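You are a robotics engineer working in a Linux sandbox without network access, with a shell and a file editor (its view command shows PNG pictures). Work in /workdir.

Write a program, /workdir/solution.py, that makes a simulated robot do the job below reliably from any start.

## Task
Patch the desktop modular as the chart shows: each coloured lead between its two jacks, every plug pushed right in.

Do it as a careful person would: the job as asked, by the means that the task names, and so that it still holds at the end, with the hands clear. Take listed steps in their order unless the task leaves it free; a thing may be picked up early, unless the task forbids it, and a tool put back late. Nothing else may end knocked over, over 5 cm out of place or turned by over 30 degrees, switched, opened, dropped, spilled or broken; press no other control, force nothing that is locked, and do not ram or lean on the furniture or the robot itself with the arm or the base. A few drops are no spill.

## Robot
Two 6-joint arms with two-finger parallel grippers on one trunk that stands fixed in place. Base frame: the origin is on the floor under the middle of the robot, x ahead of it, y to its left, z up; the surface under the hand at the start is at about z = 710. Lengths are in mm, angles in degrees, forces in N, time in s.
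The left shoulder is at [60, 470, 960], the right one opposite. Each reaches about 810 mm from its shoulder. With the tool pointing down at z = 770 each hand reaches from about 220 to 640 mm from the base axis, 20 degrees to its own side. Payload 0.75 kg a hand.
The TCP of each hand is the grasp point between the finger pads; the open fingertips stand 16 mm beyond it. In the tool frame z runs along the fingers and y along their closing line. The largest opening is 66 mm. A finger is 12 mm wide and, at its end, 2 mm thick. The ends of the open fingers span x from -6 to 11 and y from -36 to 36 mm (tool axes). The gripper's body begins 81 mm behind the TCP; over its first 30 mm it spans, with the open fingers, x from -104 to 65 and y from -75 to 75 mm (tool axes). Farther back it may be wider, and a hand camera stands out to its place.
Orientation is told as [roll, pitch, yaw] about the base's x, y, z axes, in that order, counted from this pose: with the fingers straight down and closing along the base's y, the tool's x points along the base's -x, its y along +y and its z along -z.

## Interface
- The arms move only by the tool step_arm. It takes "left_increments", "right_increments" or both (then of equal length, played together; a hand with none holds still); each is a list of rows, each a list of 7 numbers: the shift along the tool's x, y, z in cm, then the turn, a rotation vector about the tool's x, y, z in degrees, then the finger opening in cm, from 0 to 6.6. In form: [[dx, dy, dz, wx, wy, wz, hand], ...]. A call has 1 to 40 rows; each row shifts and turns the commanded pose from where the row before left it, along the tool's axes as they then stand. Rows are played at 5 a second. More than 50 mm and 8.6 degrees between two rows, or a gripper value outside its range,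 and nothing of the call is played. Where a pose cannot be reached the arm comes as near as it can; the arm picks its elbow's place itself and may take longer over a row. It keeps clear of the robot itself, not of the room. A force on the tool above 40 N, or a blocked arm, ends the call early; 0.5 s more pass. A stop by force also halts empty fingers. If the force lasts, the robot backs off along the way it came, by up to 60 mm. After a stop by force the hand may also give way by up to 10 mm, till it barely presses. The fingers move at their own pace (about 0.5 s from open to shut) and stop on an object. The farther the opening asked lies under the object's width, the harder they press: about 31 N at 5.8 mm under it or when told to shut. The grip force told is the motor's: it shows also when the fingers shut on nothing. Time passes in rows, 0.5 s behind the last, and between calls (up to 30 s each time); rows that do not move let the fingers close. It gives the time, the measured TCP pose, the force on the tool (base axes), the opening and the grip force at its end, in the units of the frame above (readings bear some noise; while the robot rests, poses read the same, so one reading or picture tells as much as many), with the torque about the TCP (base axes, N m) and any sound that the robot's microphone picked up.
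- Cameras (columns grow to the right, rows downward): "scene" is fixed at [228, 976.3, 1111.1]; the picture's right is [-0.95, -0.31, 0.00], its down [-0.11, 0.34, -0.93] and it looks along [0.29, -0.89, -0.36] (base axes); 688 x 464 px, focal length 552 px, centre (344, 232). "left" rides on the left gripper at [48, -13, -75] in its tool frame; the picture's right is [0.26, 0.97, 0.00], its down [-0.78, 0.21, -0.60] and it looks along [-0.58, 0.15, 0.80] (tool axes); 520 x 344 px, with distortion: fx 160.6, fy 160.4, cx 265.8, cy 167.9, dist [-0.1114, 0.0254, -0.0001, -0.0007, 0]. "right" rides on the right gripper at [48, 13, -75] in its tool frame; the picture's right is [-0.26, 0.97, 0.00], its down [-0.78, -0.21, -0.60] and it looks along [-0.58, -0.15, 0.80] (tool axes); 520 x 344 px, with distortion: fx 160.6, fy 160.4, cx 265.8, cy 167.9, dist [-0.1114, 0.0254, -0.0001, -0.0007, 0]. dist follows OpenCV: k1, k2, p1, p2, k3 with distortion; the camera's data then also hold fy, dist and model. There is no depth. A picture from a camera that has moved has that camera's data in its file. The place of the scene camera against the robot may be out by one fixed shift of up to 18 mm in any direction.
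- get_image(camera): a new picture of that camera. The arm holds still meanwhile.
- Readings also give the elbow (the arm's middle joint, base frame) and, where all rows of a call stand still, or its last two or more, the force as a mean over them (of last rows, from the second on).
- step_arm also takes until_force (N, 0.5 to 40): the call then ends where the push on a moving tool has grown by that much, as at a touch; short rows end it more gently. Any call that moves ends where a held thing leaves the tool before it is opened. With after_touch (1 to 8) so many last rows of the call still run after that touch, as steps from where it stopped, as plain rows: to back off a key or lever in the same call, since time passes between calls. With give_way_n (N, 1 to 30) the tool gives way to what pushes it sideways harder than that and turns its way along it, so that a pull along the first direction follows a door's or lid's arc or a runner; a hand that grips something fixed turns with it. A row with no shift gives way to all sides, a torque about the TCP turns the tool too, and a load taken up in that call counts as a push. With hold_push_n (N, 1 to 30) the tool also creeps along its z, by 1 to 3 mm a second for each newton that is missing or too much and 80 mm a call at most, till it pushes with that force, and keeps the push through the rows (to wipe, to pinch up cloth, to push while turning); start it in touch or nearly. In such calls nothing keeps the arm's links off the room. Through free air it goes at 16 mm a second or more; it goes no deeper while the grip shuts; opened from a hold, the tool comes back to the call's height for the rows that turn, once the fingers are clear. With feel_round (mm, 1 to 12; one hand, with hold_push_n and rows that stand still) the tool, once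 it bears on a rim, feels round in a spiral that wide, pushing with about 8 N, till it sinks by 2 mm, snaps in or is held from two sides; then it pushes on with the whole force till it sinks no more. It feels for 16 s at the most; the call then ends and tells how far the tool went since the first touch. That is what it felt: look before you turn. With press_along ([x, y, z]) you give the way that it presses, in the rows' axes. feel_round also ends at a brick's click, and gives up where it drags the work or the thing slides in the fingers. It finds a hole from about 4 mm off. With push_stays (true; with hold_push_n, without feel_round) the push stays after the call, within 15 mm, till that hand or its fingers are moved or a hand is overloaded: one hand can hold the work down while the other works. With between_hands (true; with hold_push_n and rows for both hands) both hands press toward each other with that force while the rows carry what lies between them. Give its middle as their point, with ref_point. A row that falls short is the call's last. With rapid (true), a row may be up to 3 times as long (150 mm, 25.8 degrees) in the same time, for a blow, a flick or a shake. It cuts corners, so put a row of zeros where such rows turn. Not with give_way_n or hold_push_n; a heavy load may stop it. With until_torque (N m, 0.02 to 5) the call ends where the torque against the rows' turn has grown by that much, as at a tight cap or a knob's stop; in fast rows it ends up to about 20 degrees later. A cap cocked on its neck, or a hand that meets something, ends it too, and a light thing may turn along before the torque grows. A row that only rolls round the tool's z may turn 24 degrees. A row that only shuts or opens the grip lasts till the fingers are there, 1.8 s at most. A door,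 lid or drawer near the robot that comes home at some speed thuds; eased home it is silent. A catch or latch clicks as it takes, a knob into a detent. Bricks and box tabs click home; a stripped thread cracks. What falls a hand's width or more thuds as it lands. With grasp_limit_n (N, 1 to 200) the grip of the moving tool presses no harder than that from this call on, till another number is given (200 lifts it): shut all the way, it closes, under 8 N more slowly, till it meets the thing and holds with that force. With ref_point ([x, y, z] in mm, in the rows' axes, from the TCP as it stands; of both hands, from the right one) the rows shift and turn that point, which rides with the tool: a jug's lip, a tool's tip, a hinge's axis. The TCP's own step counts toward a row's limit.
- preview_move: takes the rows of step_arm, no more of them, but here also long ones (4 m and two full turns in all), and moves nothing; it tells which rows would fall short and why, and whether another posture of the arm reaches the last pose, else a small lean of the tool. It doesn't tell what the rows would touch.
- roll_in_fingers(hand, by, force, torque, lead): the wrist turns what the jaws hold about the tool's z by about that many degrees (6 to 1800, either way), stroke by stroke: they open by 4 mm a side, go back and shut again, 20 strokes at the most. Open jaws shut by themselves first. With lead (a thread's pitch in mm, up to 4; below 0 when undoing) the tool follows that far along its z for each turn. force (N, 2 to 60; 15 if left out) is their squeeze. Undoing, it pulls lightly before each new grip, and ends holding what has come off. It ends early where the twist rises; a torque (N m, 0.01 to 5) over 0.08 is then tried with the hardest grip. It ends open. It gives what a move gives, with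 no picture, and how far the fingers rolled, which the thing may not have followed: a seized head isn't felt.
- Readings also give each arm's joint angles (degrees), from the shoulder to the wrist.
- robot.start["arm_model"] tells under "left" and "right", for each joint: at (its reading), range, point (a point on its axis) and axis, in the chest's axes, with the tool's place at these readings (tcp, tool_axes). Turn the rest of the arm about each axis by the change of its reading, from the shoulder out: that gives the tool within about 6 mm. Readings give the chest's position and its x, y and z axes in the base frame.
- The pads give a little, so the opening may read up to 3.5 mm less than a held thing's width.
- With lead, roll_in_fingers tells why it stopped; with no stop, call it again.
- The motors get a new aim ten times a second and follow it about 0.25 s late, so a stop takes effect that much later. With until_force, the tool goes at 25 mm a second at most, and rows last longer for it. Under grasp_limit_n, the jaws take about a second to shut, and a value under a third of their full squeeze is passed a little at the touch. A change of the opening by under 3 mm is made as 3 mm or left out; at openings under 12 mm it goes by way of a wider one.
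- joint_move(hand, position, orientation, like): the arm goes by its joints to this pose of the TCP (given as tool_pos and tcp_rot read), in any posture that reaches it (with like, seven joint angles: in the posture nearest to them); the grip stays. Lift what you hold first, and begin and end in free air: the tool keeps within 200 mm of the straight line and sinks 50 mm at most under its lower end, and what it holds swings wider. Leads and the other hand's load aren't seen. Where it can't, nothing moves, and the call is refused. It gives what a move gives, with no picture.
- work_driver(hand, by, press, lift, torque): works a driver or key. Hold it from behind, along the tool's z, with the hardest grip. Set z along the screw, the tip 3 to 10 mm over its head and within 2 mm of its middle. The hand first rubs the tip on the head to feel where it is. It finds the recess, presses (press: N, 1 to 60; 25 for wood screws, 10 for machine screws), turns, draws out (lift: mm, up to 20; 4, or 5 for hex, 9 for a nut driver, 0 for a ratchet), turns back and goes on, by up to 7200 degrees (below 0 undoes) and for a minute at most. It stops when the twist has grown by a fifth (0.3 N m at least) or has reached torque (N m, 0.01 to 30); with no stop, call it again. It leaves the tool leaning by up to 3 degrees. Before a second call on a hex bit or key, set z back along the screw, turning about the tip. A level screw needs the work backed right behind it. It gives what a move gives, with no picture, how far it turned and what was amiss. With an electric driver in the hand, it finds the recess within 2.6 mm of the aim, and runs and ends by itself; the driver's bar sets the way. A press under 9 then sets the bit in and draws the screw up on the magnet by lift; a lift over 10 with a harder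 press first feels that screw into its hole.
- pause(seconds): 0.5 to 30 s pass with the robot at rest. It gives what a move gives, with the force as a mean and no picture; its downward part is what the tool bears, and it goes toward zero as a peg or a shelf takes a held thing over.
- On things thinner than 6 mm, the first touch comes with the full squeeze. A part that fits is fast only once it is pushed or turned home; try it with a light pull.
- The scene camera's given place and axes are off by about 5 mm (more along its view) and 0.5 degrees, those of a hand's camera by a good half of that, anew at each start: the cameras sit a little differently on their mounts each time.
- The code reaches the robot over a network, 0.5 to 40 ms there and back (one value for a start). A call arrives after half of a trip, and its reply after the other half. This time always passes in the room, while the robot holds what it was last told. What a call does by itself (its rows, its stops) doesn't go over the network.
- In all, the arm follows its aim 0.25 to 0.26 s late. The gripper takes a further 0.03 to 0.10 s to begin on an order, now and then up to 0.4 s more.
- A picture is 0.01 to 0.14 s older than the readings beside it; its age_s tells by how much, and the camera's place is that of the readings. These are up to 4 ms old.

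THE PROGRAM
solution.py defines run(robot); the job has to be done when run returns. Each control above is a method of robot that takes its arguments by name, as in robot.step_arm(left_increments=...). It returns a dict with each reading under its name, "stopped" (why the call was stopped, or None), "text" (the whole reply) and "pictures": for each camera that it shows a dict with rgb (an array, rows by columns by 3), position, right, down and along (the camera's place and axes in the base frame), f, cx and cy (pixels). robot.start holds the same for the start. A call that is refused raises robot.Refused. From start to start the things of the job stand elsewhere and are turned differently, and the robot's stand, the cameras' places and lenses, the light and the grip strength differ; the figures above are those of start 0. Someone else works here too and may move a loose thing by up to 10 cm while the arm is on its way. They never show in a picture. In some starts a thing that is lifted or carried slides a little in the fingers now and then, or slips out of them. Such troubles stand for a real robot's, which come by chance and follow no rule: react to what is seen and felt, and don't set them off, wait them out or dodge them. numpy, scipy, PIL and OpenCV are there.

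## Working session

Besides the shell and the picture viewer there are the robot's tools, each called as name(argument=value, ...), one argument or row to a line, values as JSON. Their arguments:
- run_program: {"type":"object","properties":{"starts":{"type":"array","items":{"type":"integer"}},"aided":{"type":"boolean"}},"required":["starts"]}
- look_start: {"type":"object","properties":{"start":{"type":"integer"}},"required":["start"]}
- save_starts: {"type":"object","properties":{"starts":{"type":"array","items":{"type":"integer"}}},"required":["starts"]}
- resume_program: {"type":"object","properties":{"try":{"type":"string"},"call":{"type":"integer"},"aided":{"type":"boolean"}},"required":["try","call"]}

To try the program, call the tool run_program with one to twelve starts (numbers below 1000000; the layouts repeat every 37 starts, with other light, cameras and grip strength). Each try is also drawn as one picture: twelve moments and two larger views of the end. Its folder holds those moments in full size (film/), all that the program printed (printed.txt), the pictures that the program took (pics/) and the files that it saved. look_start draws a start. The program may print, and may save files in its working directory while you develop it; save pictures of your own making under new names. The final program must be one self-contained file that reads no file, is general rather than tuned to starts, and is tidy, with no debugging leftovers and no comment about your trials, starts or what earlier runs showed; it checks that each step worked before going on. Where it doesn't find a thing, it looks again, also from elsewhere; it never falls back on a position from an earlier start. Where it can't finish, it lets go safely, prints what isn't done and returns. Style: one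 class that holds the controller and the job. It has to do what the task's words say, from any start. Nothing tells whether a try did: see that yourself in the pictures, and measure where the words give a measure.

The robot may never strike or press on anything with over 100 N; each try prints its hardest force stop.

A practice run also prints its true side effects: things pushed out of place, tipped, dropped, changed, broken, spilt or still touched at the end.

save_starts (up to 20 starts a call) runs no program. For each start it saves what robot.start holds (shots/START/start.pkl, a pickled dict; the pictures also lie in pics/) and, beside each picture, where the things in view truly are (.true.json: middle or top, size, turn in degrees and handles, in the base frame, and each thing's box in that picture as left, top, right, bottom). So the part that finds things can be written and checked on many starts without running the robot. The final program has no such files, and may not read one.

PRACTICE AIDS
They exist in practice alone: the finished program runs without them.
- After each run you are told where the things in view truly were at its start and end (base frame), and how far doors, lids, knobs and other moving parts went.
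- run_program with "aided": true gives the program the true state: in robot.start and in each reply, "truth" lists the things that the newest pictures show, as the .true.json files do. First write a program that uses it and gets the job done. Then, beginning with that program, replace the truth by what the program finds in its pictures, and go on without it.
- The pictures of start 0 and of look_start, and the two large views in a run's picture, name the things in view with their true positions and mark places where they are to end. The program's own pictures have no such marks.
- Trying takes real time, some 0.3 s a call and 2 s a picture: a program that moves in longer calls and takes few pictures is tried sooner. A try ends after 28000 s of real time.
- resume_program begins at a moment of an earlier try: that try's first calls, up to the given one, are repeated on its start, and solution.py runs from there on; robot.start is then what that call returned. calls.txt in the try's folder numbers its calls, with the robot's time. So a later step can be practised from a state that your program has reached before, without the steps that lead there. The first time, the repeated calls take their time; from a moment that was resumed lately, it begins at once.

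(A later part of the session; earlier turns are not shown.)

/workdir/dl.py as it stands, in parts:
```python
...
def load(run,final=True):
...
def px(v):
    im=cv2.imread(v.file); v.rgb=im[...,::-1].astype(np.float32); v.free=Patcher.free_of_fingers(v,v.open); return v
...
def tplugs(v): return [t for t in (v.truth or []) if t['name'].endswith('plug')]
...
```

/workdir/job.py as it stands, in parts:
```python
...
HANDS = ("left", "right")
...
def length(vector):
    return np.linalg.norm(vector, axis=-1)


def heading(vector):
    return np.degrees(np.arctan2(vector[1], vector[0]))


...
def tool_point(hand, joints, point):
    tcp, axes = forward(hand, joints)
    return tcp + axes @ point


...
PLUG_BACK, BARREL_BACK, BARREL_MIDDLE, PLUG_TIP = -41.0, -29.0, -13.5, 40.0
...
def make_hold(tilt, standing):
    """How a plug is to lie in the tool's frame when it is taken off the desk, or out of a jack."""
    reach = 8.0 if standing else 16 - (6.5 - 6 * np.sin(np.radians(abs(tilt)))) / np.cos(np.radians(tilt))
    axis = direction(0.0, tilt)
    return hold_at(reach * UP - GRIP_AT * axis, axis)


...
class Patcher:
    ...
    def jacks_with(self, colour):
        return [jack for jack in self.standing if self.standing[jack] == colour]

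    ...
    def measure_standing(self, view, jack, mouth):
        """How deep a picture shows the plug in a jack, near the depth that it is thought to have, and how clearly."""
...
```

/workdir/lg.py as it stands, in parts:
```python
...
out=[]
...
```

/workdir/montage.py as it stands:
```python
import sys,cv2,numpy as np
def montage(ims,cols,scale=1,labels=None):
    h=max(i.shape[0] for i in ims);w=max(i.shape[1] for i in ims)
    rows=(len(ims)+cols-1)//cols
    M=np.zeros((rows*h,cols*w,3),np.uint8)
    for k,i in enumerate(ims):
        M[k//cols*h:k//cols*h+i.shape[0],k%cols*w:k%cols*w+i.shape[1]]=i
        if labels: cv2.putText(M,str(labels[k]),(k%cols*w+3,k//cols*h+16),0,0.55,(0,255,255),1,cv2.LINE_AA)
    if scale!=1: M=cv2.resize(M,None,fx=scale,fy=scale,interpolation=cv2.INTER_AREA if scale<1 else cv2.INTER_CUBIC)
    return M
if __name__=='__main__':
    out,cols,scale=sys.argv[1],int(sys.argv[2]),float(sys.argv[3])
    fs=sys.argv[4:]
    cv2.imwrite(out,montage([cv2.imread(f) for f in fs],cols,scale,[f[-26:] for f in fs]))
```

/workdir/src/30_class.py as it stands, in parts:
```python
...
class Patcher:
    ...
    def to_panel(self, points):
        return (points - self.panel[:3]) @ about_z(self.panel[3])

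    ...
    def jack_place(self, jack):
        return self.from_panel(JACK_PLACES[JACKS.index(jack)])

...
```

```bash
cd /workdir && cat t_st.py; grep -h STOP runs/032_start*/log.txt | sed 's/^[0-9]* *//' | cut -c1-170 | sed 's/[0-9]\+/N/g' | sort | uniq -c | sort -rn | head
```

```text
import sys
from dl import *
ims=[];lab=[]
for a in sys.argv[1:]:
    run,n,j=a.split(':'); run=run if 'start' in run else LAST.split('_')[0]+'_start'+run
    if run!=globals().get('LAST'): b,V=load(run); LAST=run
    v=min((v for v in V if v.n>=int(n) and v.tag in('grip_standing','spy','end','inspect','push_again')),key=lambda v:v.n); px(v)
    P=b.jack_place((int(j[0]),int(j[1])))+[0,0,18]
    z=unit(P-v.position); x=unit(np.cross(z,UP)); y=np.cross(z,x); s=np.linspace(-62,62,300)
    g=P+s[None,:,None]*x+s[:,None,None]*y
    im=pick_up(v.rgb,project(v,g))[...,::-1]; ims.append((255*(np.clip(im,0,255)/255)**0.65).astype(np.uint8).copy()); lab.append(f'{run[9:]}:{v.n} {j} {v.tag[:4]}')
cv2.imwrite('v.png',montage(ims,4,1,lab))
     11 STOP step_arm 'stopped in row N (left hand): the force on the tool passed its limit at N N (the readings are from after the stop); the commanded pose is now the measured
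     10 STOP step_arm 'stopped in row N (right hand): the force on the tool passed its limit at N N (the readings are from after the stop); the commanded pose is now the measure
     10 STOP step_arm "out of reach, approached as far as the arm can: row N (row N: the arm can't take that pose from this posture; short by N.N mm and N.N degrees)"
      6 STOP step_arm "out of reach, approached as far as the arm can: row N (row N: the arm would meet the robot's body; short by N.N mm and N.N degrees)"
      2 STOP step_arm 'stopped in row N (left hand): the held thing left the tool; the commanded pose is now the measured one'
      1 STOP step_arm 'stopped in row N (right hand): the held thing left the tool; the commanded pose is now the measured one'
      1 STOP step_arm 'stopped in row N (left hand): the force on the tool passed its limit at N N (the readings are from after the stop); the commanded pose is now the measure
      1 STOP step_arm 'out of reach, approached as far as the arm can: row N (row N: joint N at its end (N is at the shoulder); short by N.N mm and N.N degrees)'
```

```bash
cd /workdir && grep -h "slide 37" runs/032_start{37,39,40,42,44,50,53,60}/log.txt | grep -v SNAP | sed 's/([-0-9.,]*)//g' | cut -c1-150 | head -50; echo; grep -h "slide 37" runs/032_start{37,39,40,42,44,50,53,60}/log.txt | grep SNAP | sed 's/([-0-9.,]*)//g' | awk '{print $(NF-1)}' | tr '\n' ' '
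```

```text
823  slide 37 15:1 18:4 20:5 23:7 25:5 26:7 27~13 27:12 28~17 28~20 29~22
866  slide 37 25:1 26~8 26~11 27~14 28~16 28~19 29~23 30~25
1201  slide 37 15:1 18:1 21:3 24:4 28:4 30:3 30:3 30~7 31~10 33~12 ASTRAY
316  slide 37 12:1 13~8 13:7 16~15 16:14 16~22
916  slide 37 17:1 17:3 19~9 20:8 24~13
1105  slide 37 12:1 13~8 15~10 19~14 20:13 22~20 23:21
622  slide 37 11:1
831  slide 37 15:1 18:3 18:5 24~10 25:8 26~13 26~15 26~18 26~22
881  slide 37 27:1 27:6 28~9 28:10 29~16 29~19 29~22 29~26
941  slide 37 18:1 20:2 21:5 25:8 27:8 27:9 28~14 28~17 29~20 29~22 30~25 31~28 31~30
1127  slide 37 15:1 17:2 17:5 24~11 26:6 27:8 28~13 28:14 28~21
136  slide 37 16:1 16:4 16:7 16~9 16~12 17~14 17~17 18~19 18~22
442  slide 37 15:1 15:5 15~8 19~11 19:10 19~15 27~18 29:14 29:17
1570  slide 37 17:1 17:6 18~9 20~12 23:12 24:14 26~18 27:18
791  slide 37 16:1 16:6 18~8 18:9 22~15 25:14 25:16 26~22
815  slide 37 27:1 27:6 27~9 27~12 27~15 28~17 28~20 29~23 30~26
850  slide 37 27:1 27:7 27~11 28~15 29~18 29:22
873  slide 37 27:1 27~8 27~11 27~14 28~17 28~20 28~23 29~26 30~28
908  slide 37 25:1 25:7 25~9 25~12 26~15 26~18 27~21 27~24 30~28 29:28
935  slide 37 27:1 27:7 27~9 28~12 29~14 29~17 30~19 30:21 34~28 34:28
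1197  slide 37 13:1 15:6 19:6 19:7 21~11 21:12 26~16 27:17
1339  slide 37 20:1 21~7 22~10 23:9 24~13 26:14 27:17 28~22 28~25 30~28 30:29
1382  slide 37 27:1 27:7 27~10 27~14 27~16 27~19 28~21 28~25 29~28
1417  slide 37 26:1 26~7 26~11 27~14 28~18 28~21 28~25 29~29
1438  slide 37 25:1 25:7 25~9 25~13 25~17 26~20 27~23 27~27
1487  slide 37 21:1 21:6 22~11 26~14 26:13 27~19 27:20 30~26 30:28
1525  slide 37 28:1 27:5 28~7 29~10 29~12 30~15 31~17 32~20 32~22 34~25 35:23
1565  slide 37 27:1 28:6 28~9 28~11 28~15 29~17 30~21 30~24 30~27 30~30
133  slide 37 13:1 15:6 16:5 17:9 19~13 20:12 20~18 20~20
672  slide 37 15:1 15:3 19~8 19:8 20~12 20~15
699  slide 37 12:1 16:7 18:4 19:5 21~11 22:9 25~14 26:13 27:17
139  slide 37 15:1 16:4 18~9 19:7 21~12 24:10 26:11 25:12 26~18 27~21
180  slide 37 26:1 27~7 28~11 29~15 29~18 29~22 29~26
244  slide 37 12:1 17~7 17:3 19~8 20:6 21~11 22:11 25~16 25:16 27~24 27:23
272  slide 37 26:1 26:6 27~8 27~11 27~15 28~18 28~21 28~23 30~27 30:27
299  slide 37 27:1 27:6 27~8 28~12 28~16 29~18 30~21 29~23
1273  slide 37 11:1 11:6 13~9 15:10 16:12 16:14 18~19 18:21
377  slide 37 15:1 16:5 16:5 18~10 18:12 19~17 20~19 20~22
730  slide 37 16:1 16:6 19~10 19:9 24~14 26:14 26:17
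777  slide 37 26:1 26:6 26~9 27~11 28~14 28~17 28~20 29~22 29~25
820  slide 37 21:1 21:6 23~9 24:11 27~16 28:15 28:18 29~24 30~27
843  slide 37 25:1 25:6 26~9 27~13 27~15 27~19 28~22 28~25 31~28 31:29
1277  slide 37 16:1 16:4 16:6 18~9 18:9 19~12 20~14 24~17 24:14 26~19
1303  slide 37 14:1 16:6 20:7 22:7 23:10 25~15 25:17
1345  slide 37 25:1 25:5 27~7 28:8 31~13 34:12 37:12
1457  slide 37 30:1 30:6 30~9 30~12 30~15 30~18 30~22

30:16 30:8 30~20 32:10 29:12 32:16 32:19 30:13 30:7 30:12 30:9 29:12 30:5 30:7 31:11 31:12 31~16 30:10 34:10 30:10 30:11 30:9 31:10 30:8 31:6 34:15 29:6 30:22 28:9 29~15 32~9 30~17 31~14 30:19 32:16 30:15 28:17 31~13 30~10 30:12 31:11 30:11 31:12 29:16 29~7 30:16 30:10 31:8 31:9 30:13 35:13 31~20 30:11 32:21 30:10 31~9 31:16 31:13 30:10 31:14 30:11 32:18 31:17 28~21 28:8 31:12 32:8 31:10 30:19 31:11 30~10 30:10 28:6 32:13 33~18 32:10 30~10 30:11 31:16 31:20 31:19 35:10 34:18 30:10 31~12 31:13 31:9 30~13 28~19 
```

```bash
cd /workdir && python3 t_st.py 032_start37:800:22 37:851:22 40:800:22 40:863:22 40:1106:12 44:773:12 44:836:12 44:1359:12 53:120:42 53:164:42 53:279:42 60:705:12 60:757:12 60:801:12 60:1240:22 44:798:12
```

```text
(no output)
```

View /workdir/v.png

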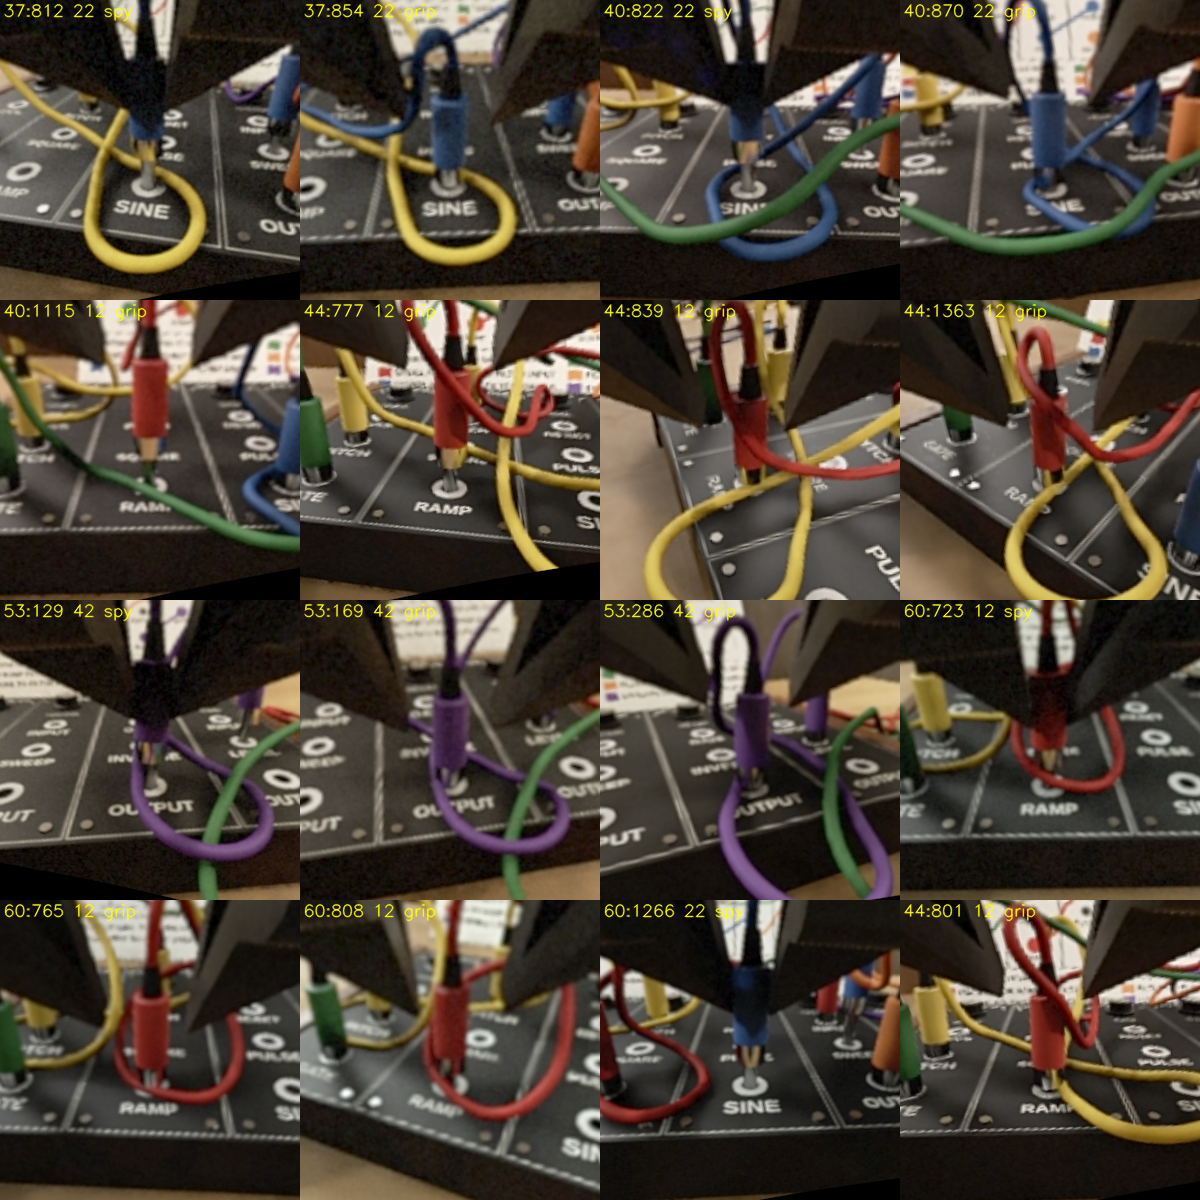

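```bash
cd /workdir && python3 lg.py 032_start37 560 1700 | cut -c1-330; echo; python3 lg.py 032_start50 690 1700 | cut -c1-330
```

```text
T-2 s9:4 s13~7 W0.8/21.7 =21 
573 ora: L46 00 m1.0>32 M18@1.0/17 pull0:-6 forget (0, 0) -> None T-3 s10:1 s13:4 W1.4/19.1 =32 
607 ora: R36 21 m1.0>50 M16@0.3/15 pull-21~-15 forget (2, 1) -> None C34,0 inspect_hold T-0,-3 s7:1 s14:3 push29:12SNAP =50 
662 ora: L54 32 m1.5>32 M12@0.8/11 push32:16SNAP 
689 blu: L45 [608,509 y-24] m1.4>00HOIST C45,0 C45,1 hoist[509,392] T-1,-5 s10:2 s15:4 W1.3/22.0 =00 
741 blu: L45 [644,320 y1] m1.1>31 C47,0 T-2 s9:1 s16~8 W0.3/22.0 =31 
782 blu: L46 00 m1.0>22 strain17 SNAG[393,58,867] M19@0.9/18 pull3:-3 forget (0, 0) -> None T-3 s10:1 s13:1 push29~22 W0.7/19.7 =22 
830 blu: L54 31 m1.3>31 M18@1.0/17 push32:19SNAP 
851 blu: L54 22 m1.5>22 M26@0.9/25 push30~25 W0.2/22.0 
873 blu: L36 22 m1.5>22 M26@0.8/26 pull-8:-13 forget (2, 2) -> None inspect_hold T-0 clear_mouth T-0,-0,-0,-1,-1,-1,-1,-1 enterFAIL inspect_hold T-0 clear_mouth T-0,-0,-0,-0,-0,-0,-0,-1 enterFAIL inspect_hold T-0 clear_mouth T-1,-0,-1,-1,-1,-1,-1,-1 enterFAIL inspect_hold T-0,-0,-1,-1,-1,-1,-1,-1 enterFAIL inspect_hold LAY[399,9
1070 blu: R40 [390,85,751 y41 r-10] m0.1>22 strain12 strain14 strain15 strain17 guideFAIL(-3,-3,-12) take_looseFAIL 
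1087 blu: R45 [388,86,751 y42 r-10] m-0.3>22 strain17 guideFAIL(7,-5,-8) take_looseFAIL 
1105 blu: R40 [389,85,751 y41 r-10] m-1.0>22 strain17 guideFAIL(8,-4,-5) take_looseFAIL 
1123 blu: R45 [389,85,751 y41 r-10] m-1.4>22 strain17 guideFAIL(7,-4,-8) take_looseFAIL 
1141 blu: L33 [366,70,751 y-157] m0.3>22 C67,0(p1.0 m0.8 e0.6) C58,-2(p1.0 m0.4 e0.9) inspect_hold T-4 clear_mouth T-5 s9:1 s13:1 push33~12ASTRAY W9.7/19.3 =22 
1208 blu: R46 22 m1.4>22 M29@0.3 width0.0 gripFAIL 
1226 red: R45 [602,-387 y-23] m1.4>52HOIST C47,0 C46,0 hoist[496,-288] T-2 s9:2 s12:4 W1.4/18.1 =52 
1270 red: R33 [419,-290 y-73] m0.5>30 FORCE guideFAIL(2,-24,-21) take_looseFAIL 
1282 red: L46 52 m1.5>00HOIST M16@0.8 pull1:-4 forget (5, 2) -> None C44,-1 hoist[509,392] T-2 s9:2 s15~9 W0.6/12.3 =00 
1336 red: L33 [582,358 y42] m0.9>12 C33,-1 T-4 s8:1 s16~7 W0.6/22.0 =12 
1374 red: L54 00 m1.1>30 M18@0.7 pull2:-1 forget (0, 0) -> None C55,-2 inspect_hold refind[392,57,744,-3]T T-2,1,1,1,-2 s8:1 s15:5 push30:13SNAP =30 
1454 red: L54 12 m1.5>12 M17@0.9 push30:7SNAP 
1472 gre: R45 [563,-256 y0] m1.3>52HOIST C47,0 C48,0 hoist[496,-288] T-3 s7:1 s13:1 W0.8/14.5 =52 
1538 gre: R33 [446,-255 y-40] m0.9>20 C33,-0 T0,1,1,1,2,2,1,1 enterFAIL C35,-0 inspect_hold T-4 s10:3 s18:6 W0.8/22.0 =20 
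1622 gre: L54 20 m1.5>40 M18@0.8/18 pull-4~-12 forget (2, 0) -> None C50,-2 inspect_hold T-7 s6:-1 s15:3 W0.2/22.0 =40 
1666 gre: L46 52 m1.5>02 M16@0.0 width0.0 gripFAIL take_standingFAIL 
1684 gre: L54 52 m1.4>02 M21@0.0 strain13 width0.0 
BAD blue (2, 0) [427.0, 73.0, 751.0] 90 
BAD green (0, 2) [360.0, 215.0, 767.0] 1 
BAD green (0, 1) [396.0, 377.0, 717.0] 90 
TRUE OK 7 believed 9

push27:17 W0.6/19.5 
706 gre: L54 02 m1.6>02 M21@0.8/20 push31:17SNAP 
730 gre: R54 40 m1.1>40 M22@0.7/25 push28~21SNAP 
759 blu: L45 [473,483 y16] m1.4>00HOIST C45,1 C47,2 hoist[503,355] T-1,0,-0,-0,-1 s9:1 s12:3 W1.1/15.9 =00 
816 blu: L36 00 m1.2>00HOIST M14@0.8/13 pull4:-5 forget (0, 0) -> None C37,-1 hoist[503,355] T-4 s9:1 s16:4 W1.3/20.0 =00 
859 blu: L33 [521,295 y37] m0.8>31 strain18 guideFAIL(-4,25,-18) take_looseFAIL 
870 blu: L25 [521,295 y37] m0.4>20 C26,0 T-4 s8:1 s11~12 W-0.2/22.0 =20 
907 blu: R54 20 m1.4>31 M12@0.8/9 pull-0:-5 forget (2, 0) -> None T-2 s3:1 T-1,-2,-2,-5 s7:1 s14:5 W0.4/21.3 =31 
963 blu: L46 00 m1.2>22 M17@0.8/17 pull-3:-5 forget (0, 0) -> None C37,-2 inspect_hold T-3 s7:1 s16~8 push28:8SNAP =22 
1011 blu: L54 31 m1.3>31 M15@0.8/15 push31:12SNAP 
1030 red: R45 [428,-431 y0] m1.4>52HOIST C46,2 C46,2 hoist[491,-326] T-4 s8:1 s12:1 W1.1/15.2 =52 
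1077 red: R33 [439,-297 y-36] m0.9>30 C33,0 T-2,-1,-3 s1:1 T-1,-1,-1,-2,-2 enterFAIL C33,1 inspect_hold T-1,-3 s2:1 T-2,-1,-2,-1,-3 s2:1 T-3 s8:6 s11~11 W1.3/18.9 =30 
1197 red: R46 52 m1.4>12 M17@0.0 width0.0 gripFAIL take_standingFAIL 
1211 red: R46 52 m1.4>12 M24@0.2 width3.1 gripFAIL take_standingFAIL 
1224 red: R46 52 m1.4>12 M34@0.1 width3.1 gripFAIL take_standingFAIL 
1237 red: R46 52 m1.4>12 M24@0.2 width3.1 gripFAIL take_standingFAIL 
1247 red: R46 52 m1.4>12 M23@0.4 width3.1 gripFAIL take_standingFAIL 
1257 red: R54 52 m1.2>12 M24@0.0 strain12 strain14 strain15 guideFAIL(-5,3,-1) gripFAIL take_standingFAIL 
1267 red: R54 52 m1.1>12 refind[377,10,745,2]T M34@0.1 width3.6 gripFAIL take_standingFAIL 
1286 red: R46 52 m1.0>12 M26@0.3 width2.9 gripFAIL take_standingFAIL 
1297 red: R46 52 m1.0>12 M26@0.5 width2.6 gripFAIL take_standingFAIL 
1307 red: R46 52 m1.0>12 M23@0.3 width0.0 forget (5, 2) -> None gripFAIL take_standingFAIL 
1320 red: L54 30 m1.1>00HOIST refind[377,10,745,2]T M14@0.8 pull1:-5 forget (3, 0) -> None C51,-4 hoist[503,355] T-1,0,0,-2 s8:1 s14~8 W0.7/16.0 =00 
1386 red: L40 [434,387 y131] m1.3>30 C40,-0 T-3 s4:1 T-6 s10:4 s17~9 W0.7/20.4 =30 
1432 red: L46 00 m1.0>12 M15@0.9 pull4~-9 forget (0, 0) -> None T-1,-2 s7:3 s7~10 enterFAIL C44,-2 inspect_hold T0,1,1,1,0,1,0,0 enterFAIL inspect_hold T0,-0,-0,-0,-0,-2 s6:2 s7~11 enterFAIL inspect_hold T-0,-0,-0,-0,-0,-1,-1,-1 enterFAIL inspect_hold LAY[418,166,794] 
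1580 red: L54 30 m1.1>00HOIST M20@0.5 pull-4:-13 forget (3, 0) -> None C53,-2 hoist[503,355] T0 clear_mouth T0,0,0,0,0,0,-0,0 enterFAIL C48,-2 inspect_hold T-0 clear_mouth T-2,-2,-0,-2,-1,-3 s7:3 
TRUE OK 10 believed 10
```

```bash
cd /workdir && cat dl.py; cat > t_teth.py <<'E'
import sys
from dl import *
for run in sys.argv[1:]:
    L=pickle.load(open(f'runs/{run}/log.pkl','rb')); b,V=load(run); S=L['states']; ns=sorted(S); out=[]
    for n0,n1 in zip(ns,ns[1:]):
        s0,s1=S[n0],S[n1]; c=s0['in_work']; b.panel=s1['panel']
        part=[j for j,k in s0['standing'].items() if k==c and s1['standing'].get(j)==c and j not in s0['seated']]
        new=[j for j,k in s1['standing'].items() if k==c and j not in s0['standing']]
        if len(part)!=1: continue
        top=b.jack_place(part[0])+[0,0,69]; best=(0,)
        for call in L['calls']:
            if n0<call[0]<=n1:
                r=call[2]
                for h in HANDS:
                    if 10.5<r[h+'_opening']<15.5:
                        q=np.delete(r[h+'_joint angles'],2)+b.errors[h][:6]; hold=make_hold(45,False)
                        p=tool_point(h,q,hold.centre+PLUG_BACK*hold.axis); d=length(p-top)
                        if d>best[0]: best=(d,call[0],p[2]-top[2],call[3][3] if len(call)>3 else '')
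        if best[0]>255: out.append(f'{n0}{c[:3]}{part[0][0]}{part[0][1]}:{best[0]:.0f}@{best[1]}h{best[2]:.0f}{best[3][:4]}')
    print(run[9:],' '.join(out))
E
python3 t_teth.py 032_start{37,39,40,42,44,50,53,60}; for s in 37 42 50 53 60; do python3 lg.py 032_start$s | grep -E "width0.0|width[23]\." | head -1 | cut -c1-80; done
```

```text
import pickle,cv2,numpy as np,glob,sys
from job import *
from montage import montage
np.set_printoptions(suppress=True,linewidth=200,precision=2)
def load(run,final=True):
    run=f'runs/{run}' if not run.startswith('runs') else run
    L=pickle.load(open(run+'/log.pkl','rb')); b=Patcher.__new__(Patcher); b.panel=L['panel']; b.errors=L['errors']; b.chart=L['chart']; b.plugged={}; b.calls=L['calls']; b.log=L; b.white=L.get('white',{}); b.standing={}; b.seated=set()
    V=[]
    F=sorted([f for f in glob.glob(run+'/pics/*.png') if 'scene' not in f and not f.split('/')[-1].startswith('000')],key=lambda f:int(f.split('/')[-1].split('_')[0])); F=F[len(F)-len(L['views']):]
    for d,f in zip(L['views'],F):
        v=SimpleNamespace(**d); v.file=f; V.append(v); assert v.hand in f
        if final: b.place_camera(v,b.errors[v.hand])
    return b,V
def px(v):
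    im=cv2.imread(v.file); v.rgb=im[...,::-1].astype(np.float32); v.free=Patcher.free_of_fingers(v,v.open); return v
def show(v,gamma=0.8):
    im=(255*(px(v).rgb[...,::-1]/255)**gamma).astype(np.uint8).copy()
    cs,_=cv2.findContours((v.free<0.5).astype(np.uint8),cv2.RETR_LIST,cv2.CHAIN_APPROX_NONE); cv2.drawContours(im,cs,-1,(255,0,255),1); return im
def tplugs(v): return [t for t in (v.truth or []) if t['name'].endswith('plug')]
def scatter(x,y,c=None,w=270,h=190,yl=None,title=''):
    im=np.full((h,w,3),255,np.uint8); x=np.array(x,float); y=np.array(y,float); yl=yl or (y.min()-1e-6,y.max()+1e-6)
    X=lambda a:int(8+(a-x.min())/(np.ptp(x)+1e-9)*(w-16)); Y=lambda a:int(h-8-(a-yl[0])/(yl[1]-yl[0])*(h-16))
    cv2.line(im,(0,Y(0)),(w,Y(0)),(200,200,200)); cv2.line(im,(X(0),0),(X(0),h),(200,200,200)); cv2.rectangle(im,(0,0),(w-1,h-1),(0,0,0))
    for i in range(len(x)): cv2.circle(im,(X(x[i]),Y(y[i])),2,(0,0,220) if c is not None and c[i]>0 else (220,0,0),-1)
    cv2.putText(im,f'{title} x {x.min():.2f}..{x.max():.2f} y {yl[0]:.1f}..{yl[1]:.1f}',(3,12),0,0.38,(0,0,0),1,cv2.LINE_AA); return im
37 353ora00:449@378h387hois 398ora00:455@427h393hois 447ora00:450@470h389hois 489ora00:456@514h392hois
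39 118pur51:471@137h386hois 193pur51:472@215h386hois 232pur51:278@247h-94clos 445gre40:275@461h97ente 713red52:463@740h384hois 761red52:464@787h385hois 858red12:260@872h140ente 1190yel01:465@1218h396hois
40 560gre40:270@581h70ente 708blu00:442@732h395hois 1012red52:272@1034h137ente
42 374gre40:277@388h95ente 525ora00:433@549h391hois 1119blu00:435@1153h392hois
44 361gre40:275@381h106ente 662red52:262@697h82ente 726red12:255@744h58take 1031blu00:441@1061h395hois 1081blu00:443@1104h397hois
50 639gre40:269@654h62ente 816blu00:463@839h392hois 1710red00:461@1738h388hois
53 568gre40:274@588h68ente 1389blu00:449@1412h393hois
60 504gre40:289@520h114ente 617red50:451@640h389hois
1208 blu: R46 22 m1.4>22 M29@0.3 width0.0 gripFAIL 
648 ora: R36 22 m1.6>50 M17@0.1 width0.0 gripFAIL take_standingFAIL 
1197 red: R46 52 m1.4>12 M17@0.0 width0.0 gripFAIL take_standingFAIL 
1039 ora: R36 50 m0.7>50 M3@0.0 width0.0 gripFAIL 
1125 blu: L46 00 m1.2>22 strain15 strain61 SNAG[394,-65,866] FORCE SNAG[395,-64,
```

```bash
cd /workdir && cat > t_po.py <<'E'
import sys
from dl import *
for a in sys.argv[1:]:
    run,c,j,lo,hi=a.split(':'); b,V=load('032_start'+run); J=(int(j[0]),int(j[1])); print('==',a, b.jack_place(J).round())
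    for v in V:
        if int(lo)<=v.n<=int(hi):
            T=[(np.round(b.to_panel(np.array(t['centre']))).astype(int).tolist(),t.get('tilt')) for t in tplugs(v) if t['name'].startswith(c)]
            print(v.n,v.tag[:9],v.hand[0],b.to_panel(v.tool[0]).round().astype(int).tolist(),'hd',round(heading(v.tool[1][:,2])),T)
E
python3 t_po.py 37:green:52:1530:1680 42:orange:22:590:660 60:blue:00:1085:1200 | sed 's/\.0//g'
```

```text
== 37:green:52:1530:1680 [343. -95. 744.]
1542 find_plug r [115, -321, 149] hd 95 [([71, -308, -27], 90), ([-38, -153, 29], 1)]
1544 find_plug r [91, -374, 99] hd 88 [([71, -308, -27], 90), ([-38, -153, 29], 1)]
1546 take_loos r [28, -278, 37] hd -39 [([71, -308, -27], 90), ([-38, -153, 29], 1)]
1554 measure_h r [49, -295, 41] hd -41 [([71, -309, 34], 90), ([-38, -153, 29], 1)]
1563 enter_jac r [38, 20, 85] hd 69 [([44, 30, 60], 2), ([-40, -153, 31], 2)]
1602 measure_h r [65, -260, 145] hd -24 [([91, -268, 137], 91), ([-38, -156, 31], 5)]
1608 enter_jac r [32, 29, 86] hd 11 [([42, 33, 60], 2), ([-46, -152, 33], 11)]
1630 grip_stan l [14, 30, 69] hd -2 [([44, 33, 22], 1), ([-46, -152, 33], 11)]
1645 measure_h l [8, -194, 134] hd -24 [([36, -202, 128], 99), ([-46, -152, 33], 11)]
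1652 enter_jac l [35, -89, 80] hd -11 [([47, -88, 56], 4), ([-126, -65, -27], 90)]
1671 grip_stan l [-68, -141, 70] hd -31 [([45, -91, 21], 1), ([-126, -65, -27], 90)]
== 42:orange:22:590:660 [441. -23. 744.]
592 measure_h l [108, 335, 40] hd 49 [([121, 355, 30], 89), ([40, 157, 23], 1)]
601 enter_jac l [-51, -26, 85] hd -31 [([-44, -28, 62], 2), ([40, 157, 23], 1)]
619 grip_stan l [42, 182, 69] hd -88 [([-44, -30, 25], 1), ([39, 158, 23], 1)]
637 enter_jac l [-47, 35, 84] hd -21 [([-44, -29, 25], 1), ([-43, 36, 68], 1)]
656 grip_stan r [-71, 32, 73] hd 2 [([-44, -29, 25], 1), ([-9, 16, 7], 90)]
== 60:blue:00:1085:1200 [433.  90. 743.]
1087 find_plug l [138, 346, 150] hd -96 [([41, 152, 23], 1), ([226, 150, -26], 90)]
1089 find_plug l [239, 233, 88] hd -85 [([226, 150, -26], 90)]
1091 take_loos l [189, 193, 35] hd -45 [([226, 150, -26], 90)]
1099 measure_h l [205, 176, 35] hd -45 [([223, 149, 29], 89)]
1103 measure_h l [67, 259, 142] hd 25 [([92, 267, 137], 90)]
1109 enter_jac l [0, -22, 90] hd -90 [([-5, -31, 61], 0)]
1153 grip_stan l [52, 183, 69] hd -107 [([163, 213, -17], 69), ([-2, -33, 24], 1)]
1163 grip_stan l [45, 183, 62] hd -87 [([166, 148, -17], 69)]
1172 find_plug l [60, 161, 149] hd -94 [([169, 124, -17], 69), ([-3, -33, 24], 0)]
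1175 find_plug l [112, 305, 150] hd -92 [([168, 126, -17], 69)]
1177 find_plug l [194, 187, 96] hd -89 [([168, 126, -17], 69)]
1182 grip_stan r [-25, -32, 70] hd 3 [([168, 126, -17], 69), ([-3, -33, 24], 1)]
1197 find_plug l [166, 162, 161] hd -63 [([168, 126, -17], 69), ([-2, -33, 24], 0)]
1199 find_plug l [196, 197, 93] hd -89 [([168, 126, -17], 69), ([-2, -33, 24], 0)]
```

```bash
cd /workdir && python3 lg.py 032_start53 640 1500 | cut -c1-420
```

```text
M17@0.8/15 push30:10SNAP 
657 ora: L45 [524,327 y-8] m1.3>00HOIST C46,5 C46,5 hoist[497,340] T-3 s9:2 s14:2 W1.2/15.3 =00 
704 ora: L33 [472,332 y58] m0.8>21 C40,0 C40,0 inspect_hold T-2 s10:5 s13:5 W1.6/22.0 =21 
744 ora: L46 00 m1.4>32 M16@0.8/13 pull2:-1 forget (0, 0) -> None T-5 s9:1 s13:1 W1.2/22.0 =32 
774 ora: R36 21 m1.3>50 M12@0.8/12 pull3:-3 forget (2, 1) -> None strain18 SNAG[398,31,860] travelFAIL travelFAIL hoverFAIL enterFAIL travelFAIL travelFAIL travelFAIL travelFAIL travelFAIL travelFAIL inspect_hold T-5 s10:1 s15:3 W1.7/22.0 =21 
811 ora: R46 21 m1.1>50 M20@0.8/17 pull-0:-4 forget (2, 1) -> None T-6 s6:4 s7~11 enterFAIL strain42 SNAG[439,-158,853] travelFAIL travelFAIL travelFAIL travelFAIL travelFAIL travelFAIL inspect_hold travelFAIL travelFAIL hoverFAIL enterFAIL travelFAIL travelFAIL travelFAIL travelFAIL travelFAIL travelFAIL inspect_hold travelFAIL travelFAIL hoverFAIL enterFAIL travelFAIL travelFAIL travelFAIL travelFAIL travelFAIL tra
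854 ora: R36 32 m1.5>50HOIST M9@0.8/10 width13.0 gripFAIL take_standingFAIL 
874 ora: strain15 strain56 SNAG[440,-150,890] R36 32 m1.5>50HOIST M10@0.8/10 pull0~-7 forget (3, 2) -> None C36,-2 hoist[472,-340] T1 clear_mouth T-4 s7:2 s9:10 W1.4/22.0 =50 
939 ora: heard thud R45 [566,-346 y30] m1.2>32 C18,-1(p0.5 m1.0 e0.8) inspect_hold hoverFAIL enterFAIL inspect_hold hoverFAIL enterFAIL inspect_hold T-2 s9:1 s14:6 W0.8/22.0 =52 
981 ora: R54 52 m1.6>32 OOR M19@0.9/19 pull-0:-10 forget (5, 2) -> None C54,-2 inspect_hold T1 clear_mouth T-3 s8:3 s14:6 push28:6SNAP =32 
1039 ora: R36 50 m0.7>50 M3@0.0 width0.0 gripFAIL 
1051 ora: R54 50 m0.5>50 M16@0.0 width0.0 forget (5, 0) -> None gripFAIL 
1061 ora: R36 32 m0.9>50HOIST OOR M30@0.7/29 pull21:-30 take_standingFAIL 
1128 red: R33 [421,-258,734 y-110] m1.3>52HOIST C52,2 C45,0 inspect_hold C43,0 hoist[492,-340] T-3 s9:2 s17~8 W1.2/19.9 =52 
1178 red: R33 [431,-331 y-51] m0.9>12 C33,-0 T-2 s8:1 s13:2 W0.8/22.0 =12 
1217 red: R54 52 m1.6>30 M19@0.9 pull-3:-7 forget (5, 2) -> None C50,-2 inspect_hold T-0,-4 s6:3 s11:9 push18:21 W0.4/22.0 =30 
1280 red: L54 12 m1.6>12 M15@0.8 push32:13SNAP 
1304 red: L54 30 m1.1>30 M22@0.9 push33~18SNAP 
1322 blu: L45 [628,413 y44] m1.4>00HOIST C42,0 C44,0 hoist[497,340] T-1,-1,-1,-1,-2 s8:1 s18~8 W2.1/20.8 =00 
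1389 blu: L36 00 m1.2>00HOIST M17@0.7/18 pull4:-4 forget (0, 0) -> None C34,0 hoist[497,340] T-3 s10:4 s16~9 W1.6/15.4 =00 
1432 blu: L25 [529,310 y50] m0.8>21 C30,-1 T-4 s11:2 s13:4 W0.8/22.0 =21 
1472 blu: L46 00 m1.2>22 OOR M16@0.8/17 pull3:-2 forget (0, 0) -> None T-5 s10:1 s16:2 
BAD orange (4, 2) [276.0, -84.0, 717.0] 90 
BAD orange (3, 2) [364.0, -28.0, 770.0] 1 
TRUE OK 8 believed 10
```

```bash
cd /workdir && cat > t_ent.py <<'E'
import sys,re,subprocess,collections
S=collections.defaultdict(list)
for run in sys.argv[1:]:
    for l in subprocess.run(['python3','lg.py',run],capture_output=True,text=True).stdout.split('\n'):
        m=re.match(r'\d+ \w+: .*?([LR])(\d+) (\[|\d\d )',l)
        if not m or ' T' not in l: continue
        first=l.split('enterFAIL')[0]; n=sum(len(t.split(',')) for t in re.findall(r' T([-0-9,]+)',first))
        kind=('desk' if m[3]=='[' else 'jack')+('H' if 'HOIST' in l else '')
        S[kind,m[2]].append(str(n)+('F' if 'enterFAIL' in l else ''))
for k in sorted(S): print(k,' '.join(S[k]))
E
python3 t_ent.py 032_start{37,39,40,42,44,50,53,60}; cat t_land.py; python3 t_land.py runs/032_start{37,39,44} | cut -c1-200
```

```text
('desk', '15') 6
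('desk', '25') 1 1
('desk', '33') 1 1 2 1 8F 2 2 1 1 3 5 1 1 1 2 1 1F 1 1 2 8F 1 1 4 1 1 1
('desk', '40') 1 1 1 2 1 1 1 2 2 1 1
('desk', '45') 1 8F 1 3 1 1 1 1 1 4 0F 8F 1
('deskH', '25') 1
('deskH', '33') 2 1 2 1
('deskH', '40') 1 1 1 1 1
('deskH', '45') 1 1 2 1 1 1 1 1 1 2 2 1 1 1 1 1 1 1 1 1 1 1 4 1 8F 1 1 5 1 1 1 1 5 1 1 2 1 2
('jack', '36') 2 9F 1 1 1 1 1 2 1 1 8F 2 1 1 1 1 1 3 5 0F
('jack', '46') 1 1 1 1 2F 1 1F 1 1
('jack', '54') 5 1 1 2 2 8F 8F 1 1 5 2 2 2 1 1
('jackH', '36') 1 6F 1 1 2 1 1 3 1 1 1 1 1 2 1 9F 2 1
('jackH', '46') 1
('jackH', '54') 1 1 1 2 1 4 9F 5 1
from dl import *
import re
for run in sys.argv[1:]:
    b,V=load(run); L=open(run+'/log.txt').read().split('\n'); c=None
    for i,l in enumerate(L):
        m=re.match(r'(\d+) ==== (\w+)',l)
        if m: c=m[2]
        m=re.match(r'(\d+)  hoist \((\[.*?\])\) ->',l)
        if not m: continue
        n=int(m[1]); P=np.array([float(x) for x in m[2][1:-1].split()]); S=np.array([1,np.sign(P[1]-b.panel[1])])
        def seen(vs):
            for v in vs:
                for t in tplugs(v):
                    if t['name'].startswith(c) and t['centre'][2]<745: return f"{((np.array(t['centre'][:2])-P[:2])*S).round().astype(int).tolist()} y{S[1]*((t['yaw']+180)%180-90):.0f}"
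            return '-'
        nxt=next((k for k in L[i:] if 'plan_move' in k),''); n2=int(nxt.split()[0]) if nxt else 1e9
        d=next((re.search(r'deliver +-> (.*)',k)[1] for k in L[i:] if 'deliver' in k),'')
        print(run[14:],n,c[:3],b.to_panel(P)[:2].round(),'after',seen([v for v in V if n-1<=v.n<=n]),'|',d,seen([v for v in V if n<v.n<=n2 and v.tag=='find_plugs'][::-1]),'REHOIST' if 'HOIST' in nxt else re.sub(r'.*tilt (\d+).* m (\S+)\) to.*',r't\1 m\2',nxt))
37 86 pur [ 120. -340.] after [9, -10] y-5 | (5, 1) [-1, 10] y47 t40 m1.3
37 218 yel [100. 340.] after [-8, 5] y-9 | (0, 1) [-25, -4] y55 t33 m0.9
37 336 ora [100. 340.] after [-59, -1] y7 | (0, 0) [-81, -51] y81 REHOIST
37 380 ora [100. 340.] after [-82, 5] y1 | (0, 0) [-86, -49] y83 REHOIST
37 429 ora [100. 340.] after [-61, -17] y3 | (0, 0) [-66, -49] y81 REHOIST
37 472 ora [100. 340.] after [-66, -18] y5 | (0, 0) [-63, -40] y86 REHOIST
37 516 ora [100. 340.] after [74, 45] y-6 | (0, 0) [-10, 2] y49 t33 m0.9
37 718 blu [100. 340.] after [-30, -7] y2 | (0, 0) [136, -68] y2 t45 m1.1
37 1252 red [ 120. -340.] after - | (5, 2) - t33 m0.5
37 1317 red [100. 340.] after - | (0, 0) - t33 m0.9
37 1522 gre [ 120. -340.] after [-46, -15] y-9 | (5, 2) [-48, -34] y40 t33 m0.9
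37 1745 gre [100. 340.] after [-34, 87] y-88 | (0, 2) - 
39 84 pur [ 120. -340.] after [-17, -20] y-7 | (5, 1) [-27, -60] y16 t33 m0.8
39 139 pur [ 120. -340.] after - | (5, 1) [-18, -35] y-77 REHOIST
39 217 pur [ 120. -340.] after [61, 75] y-14 | (5, 1) [51, 60] y40 t45 m1.4
39 394 gre [  60. -340.] after [-21, 9] y2 | (5, 2) [-19, -5] y19 t45 m1.4
39 537 ora [100. 340.] after [-9, -22] y-8 | (0, 0) [-42, -30] y-22 t33 m0.9
39 693 red [  60. -340.] after - | (5, 2) [-144, -80] y70 REHOIST
39 742 red [  60. -340.] after - | (5, 2) [-42, -95] y-52 REHOIST
39 789 red [  60. -340.] after - | (5, 2) [-32, -32] y43 t33 m0.8
39 969 blu [100. 340.] after [-41, -22] y-6 | (0, 0) [-45, -35] y70 t33 m0.9
39 1165 yel [100. 340.] after [-36, 19] y-17 | (0, 1) [117, 44] y74 REHOIST
39 1220 yel [100. 340.] after [87, 33] y-3 | (0, 1) [68, -3] y45 t33 m1.2
44 82 pur [  60. -340.] after - | (5, 1) [-4, 6] y56 t33 m1.2
44 193 yel [ 20. 340.] after [14, -52] y-12 | (0, 1) [16, -58] y16 t45 m1.4
44 306 gre [  60. -340.] after [-11, -7] y-25 | (5, 2) [-25, -23] y50 t33 m0.9
44 455 ora [ 20. 340.] after [-39, -21] y-4 | (0, 0) [-39, -32] y33 t40 m1.3
44 645 red [  60. -340.] after - | (5, 2) - t33 m1.2
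44 969 blu [ 20. 340.] after [-31, 44] y-6 | (0, 0) [160, 45] y79 REHOIST
44 1063 blu [ 20. 340.] after [14, -21] y5 | (0, 0) [153, 53] y78 REHOIST
44 1106 blu [ 20. 340.] after [35, -56] y1 | (0, 0) [25, -59] y19 t33 m1.1
```

```bash
cd /workdir && cat > t_seen.py <<'E'
import sys
from dl import *
for run in sys.argv[1:]:
    b,V=load(run); S=b.log['states']; out=[]
    for v in V:
        if v.tag not in('spy','enter_jack'): continue
        st=S[max(n for n in S if n<=v.n)]; c=st['in_work']; b.standing=v.standing; b.seated=v.seated; b.depths=st['depths']; b.panel=st['panel']
        for j in b.jacks_with(c):
            px(v); d,cl=b.measure_standing(v,j,b.jack_place(j))
            T=[t for t in tplugs(v) if t['name'].startswith(c) and length((b.jack_place(j)-t['centre'])[:2])<25 and t['tilt']<20]
            out.append((v.tag[:3],bool(T),cl,v.n,c))
    print(run[9:],'spy',' '.join(f'{o[2]:.1f}{"" if o[1] else "?"+o[4][0]}' for o in out if o[0]=='spy'),'| hover, no truth:',' '.join(f'{o[2]:.1f}{o[4][0]}' for o in out if o[0]=='ent' and not o[1] and o[2]>0.3), '| hover seen',np.mean([o[2]>0.5 for o in out if o[0]=='ent']).round(2))
E
python3 t_seen.py 032_start{37,39,40,42,44,50,53,60}
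```

```text
37 spy 0.2 0.8 0.0 0.5 0.0 0.0?r | hover, no truth:  | hover seen 0.5
39 spy 0.6 0.0 0.0 0.0 0.0 0.7 | hover, no truth:  | hover seen 0.36
40 spy 0.9 0.0 0.0 0.0 0.5 0.0?r | hover, no truth:  | hover seen 0.45
42 spy 0.8 0.3 0.0 0.9 0.5?r 0.0 | hover, no truth: 0.9r 0.8r | hover seen 0.53
44 spy 0.1 1.0 0.0 0.0 0.0?r 0.5 | hover, no truth:  | hover seen 0.33
50 spy 0.7 0.9 0.0 0.0 0.0 | hover, no truth: 0.8r 0.8r | hover seen 0.29
53 spy 0.0 0.8 0.9 0.0 0.0?o 0.0?r 0.9 | hover, no truth:  | hover seen 0.5
60 spy 0.0 0.9 0.0 0.1?r 0.2 0.1 | hover, no truth: 0.5r 0.8r | hover seen 0.5
```

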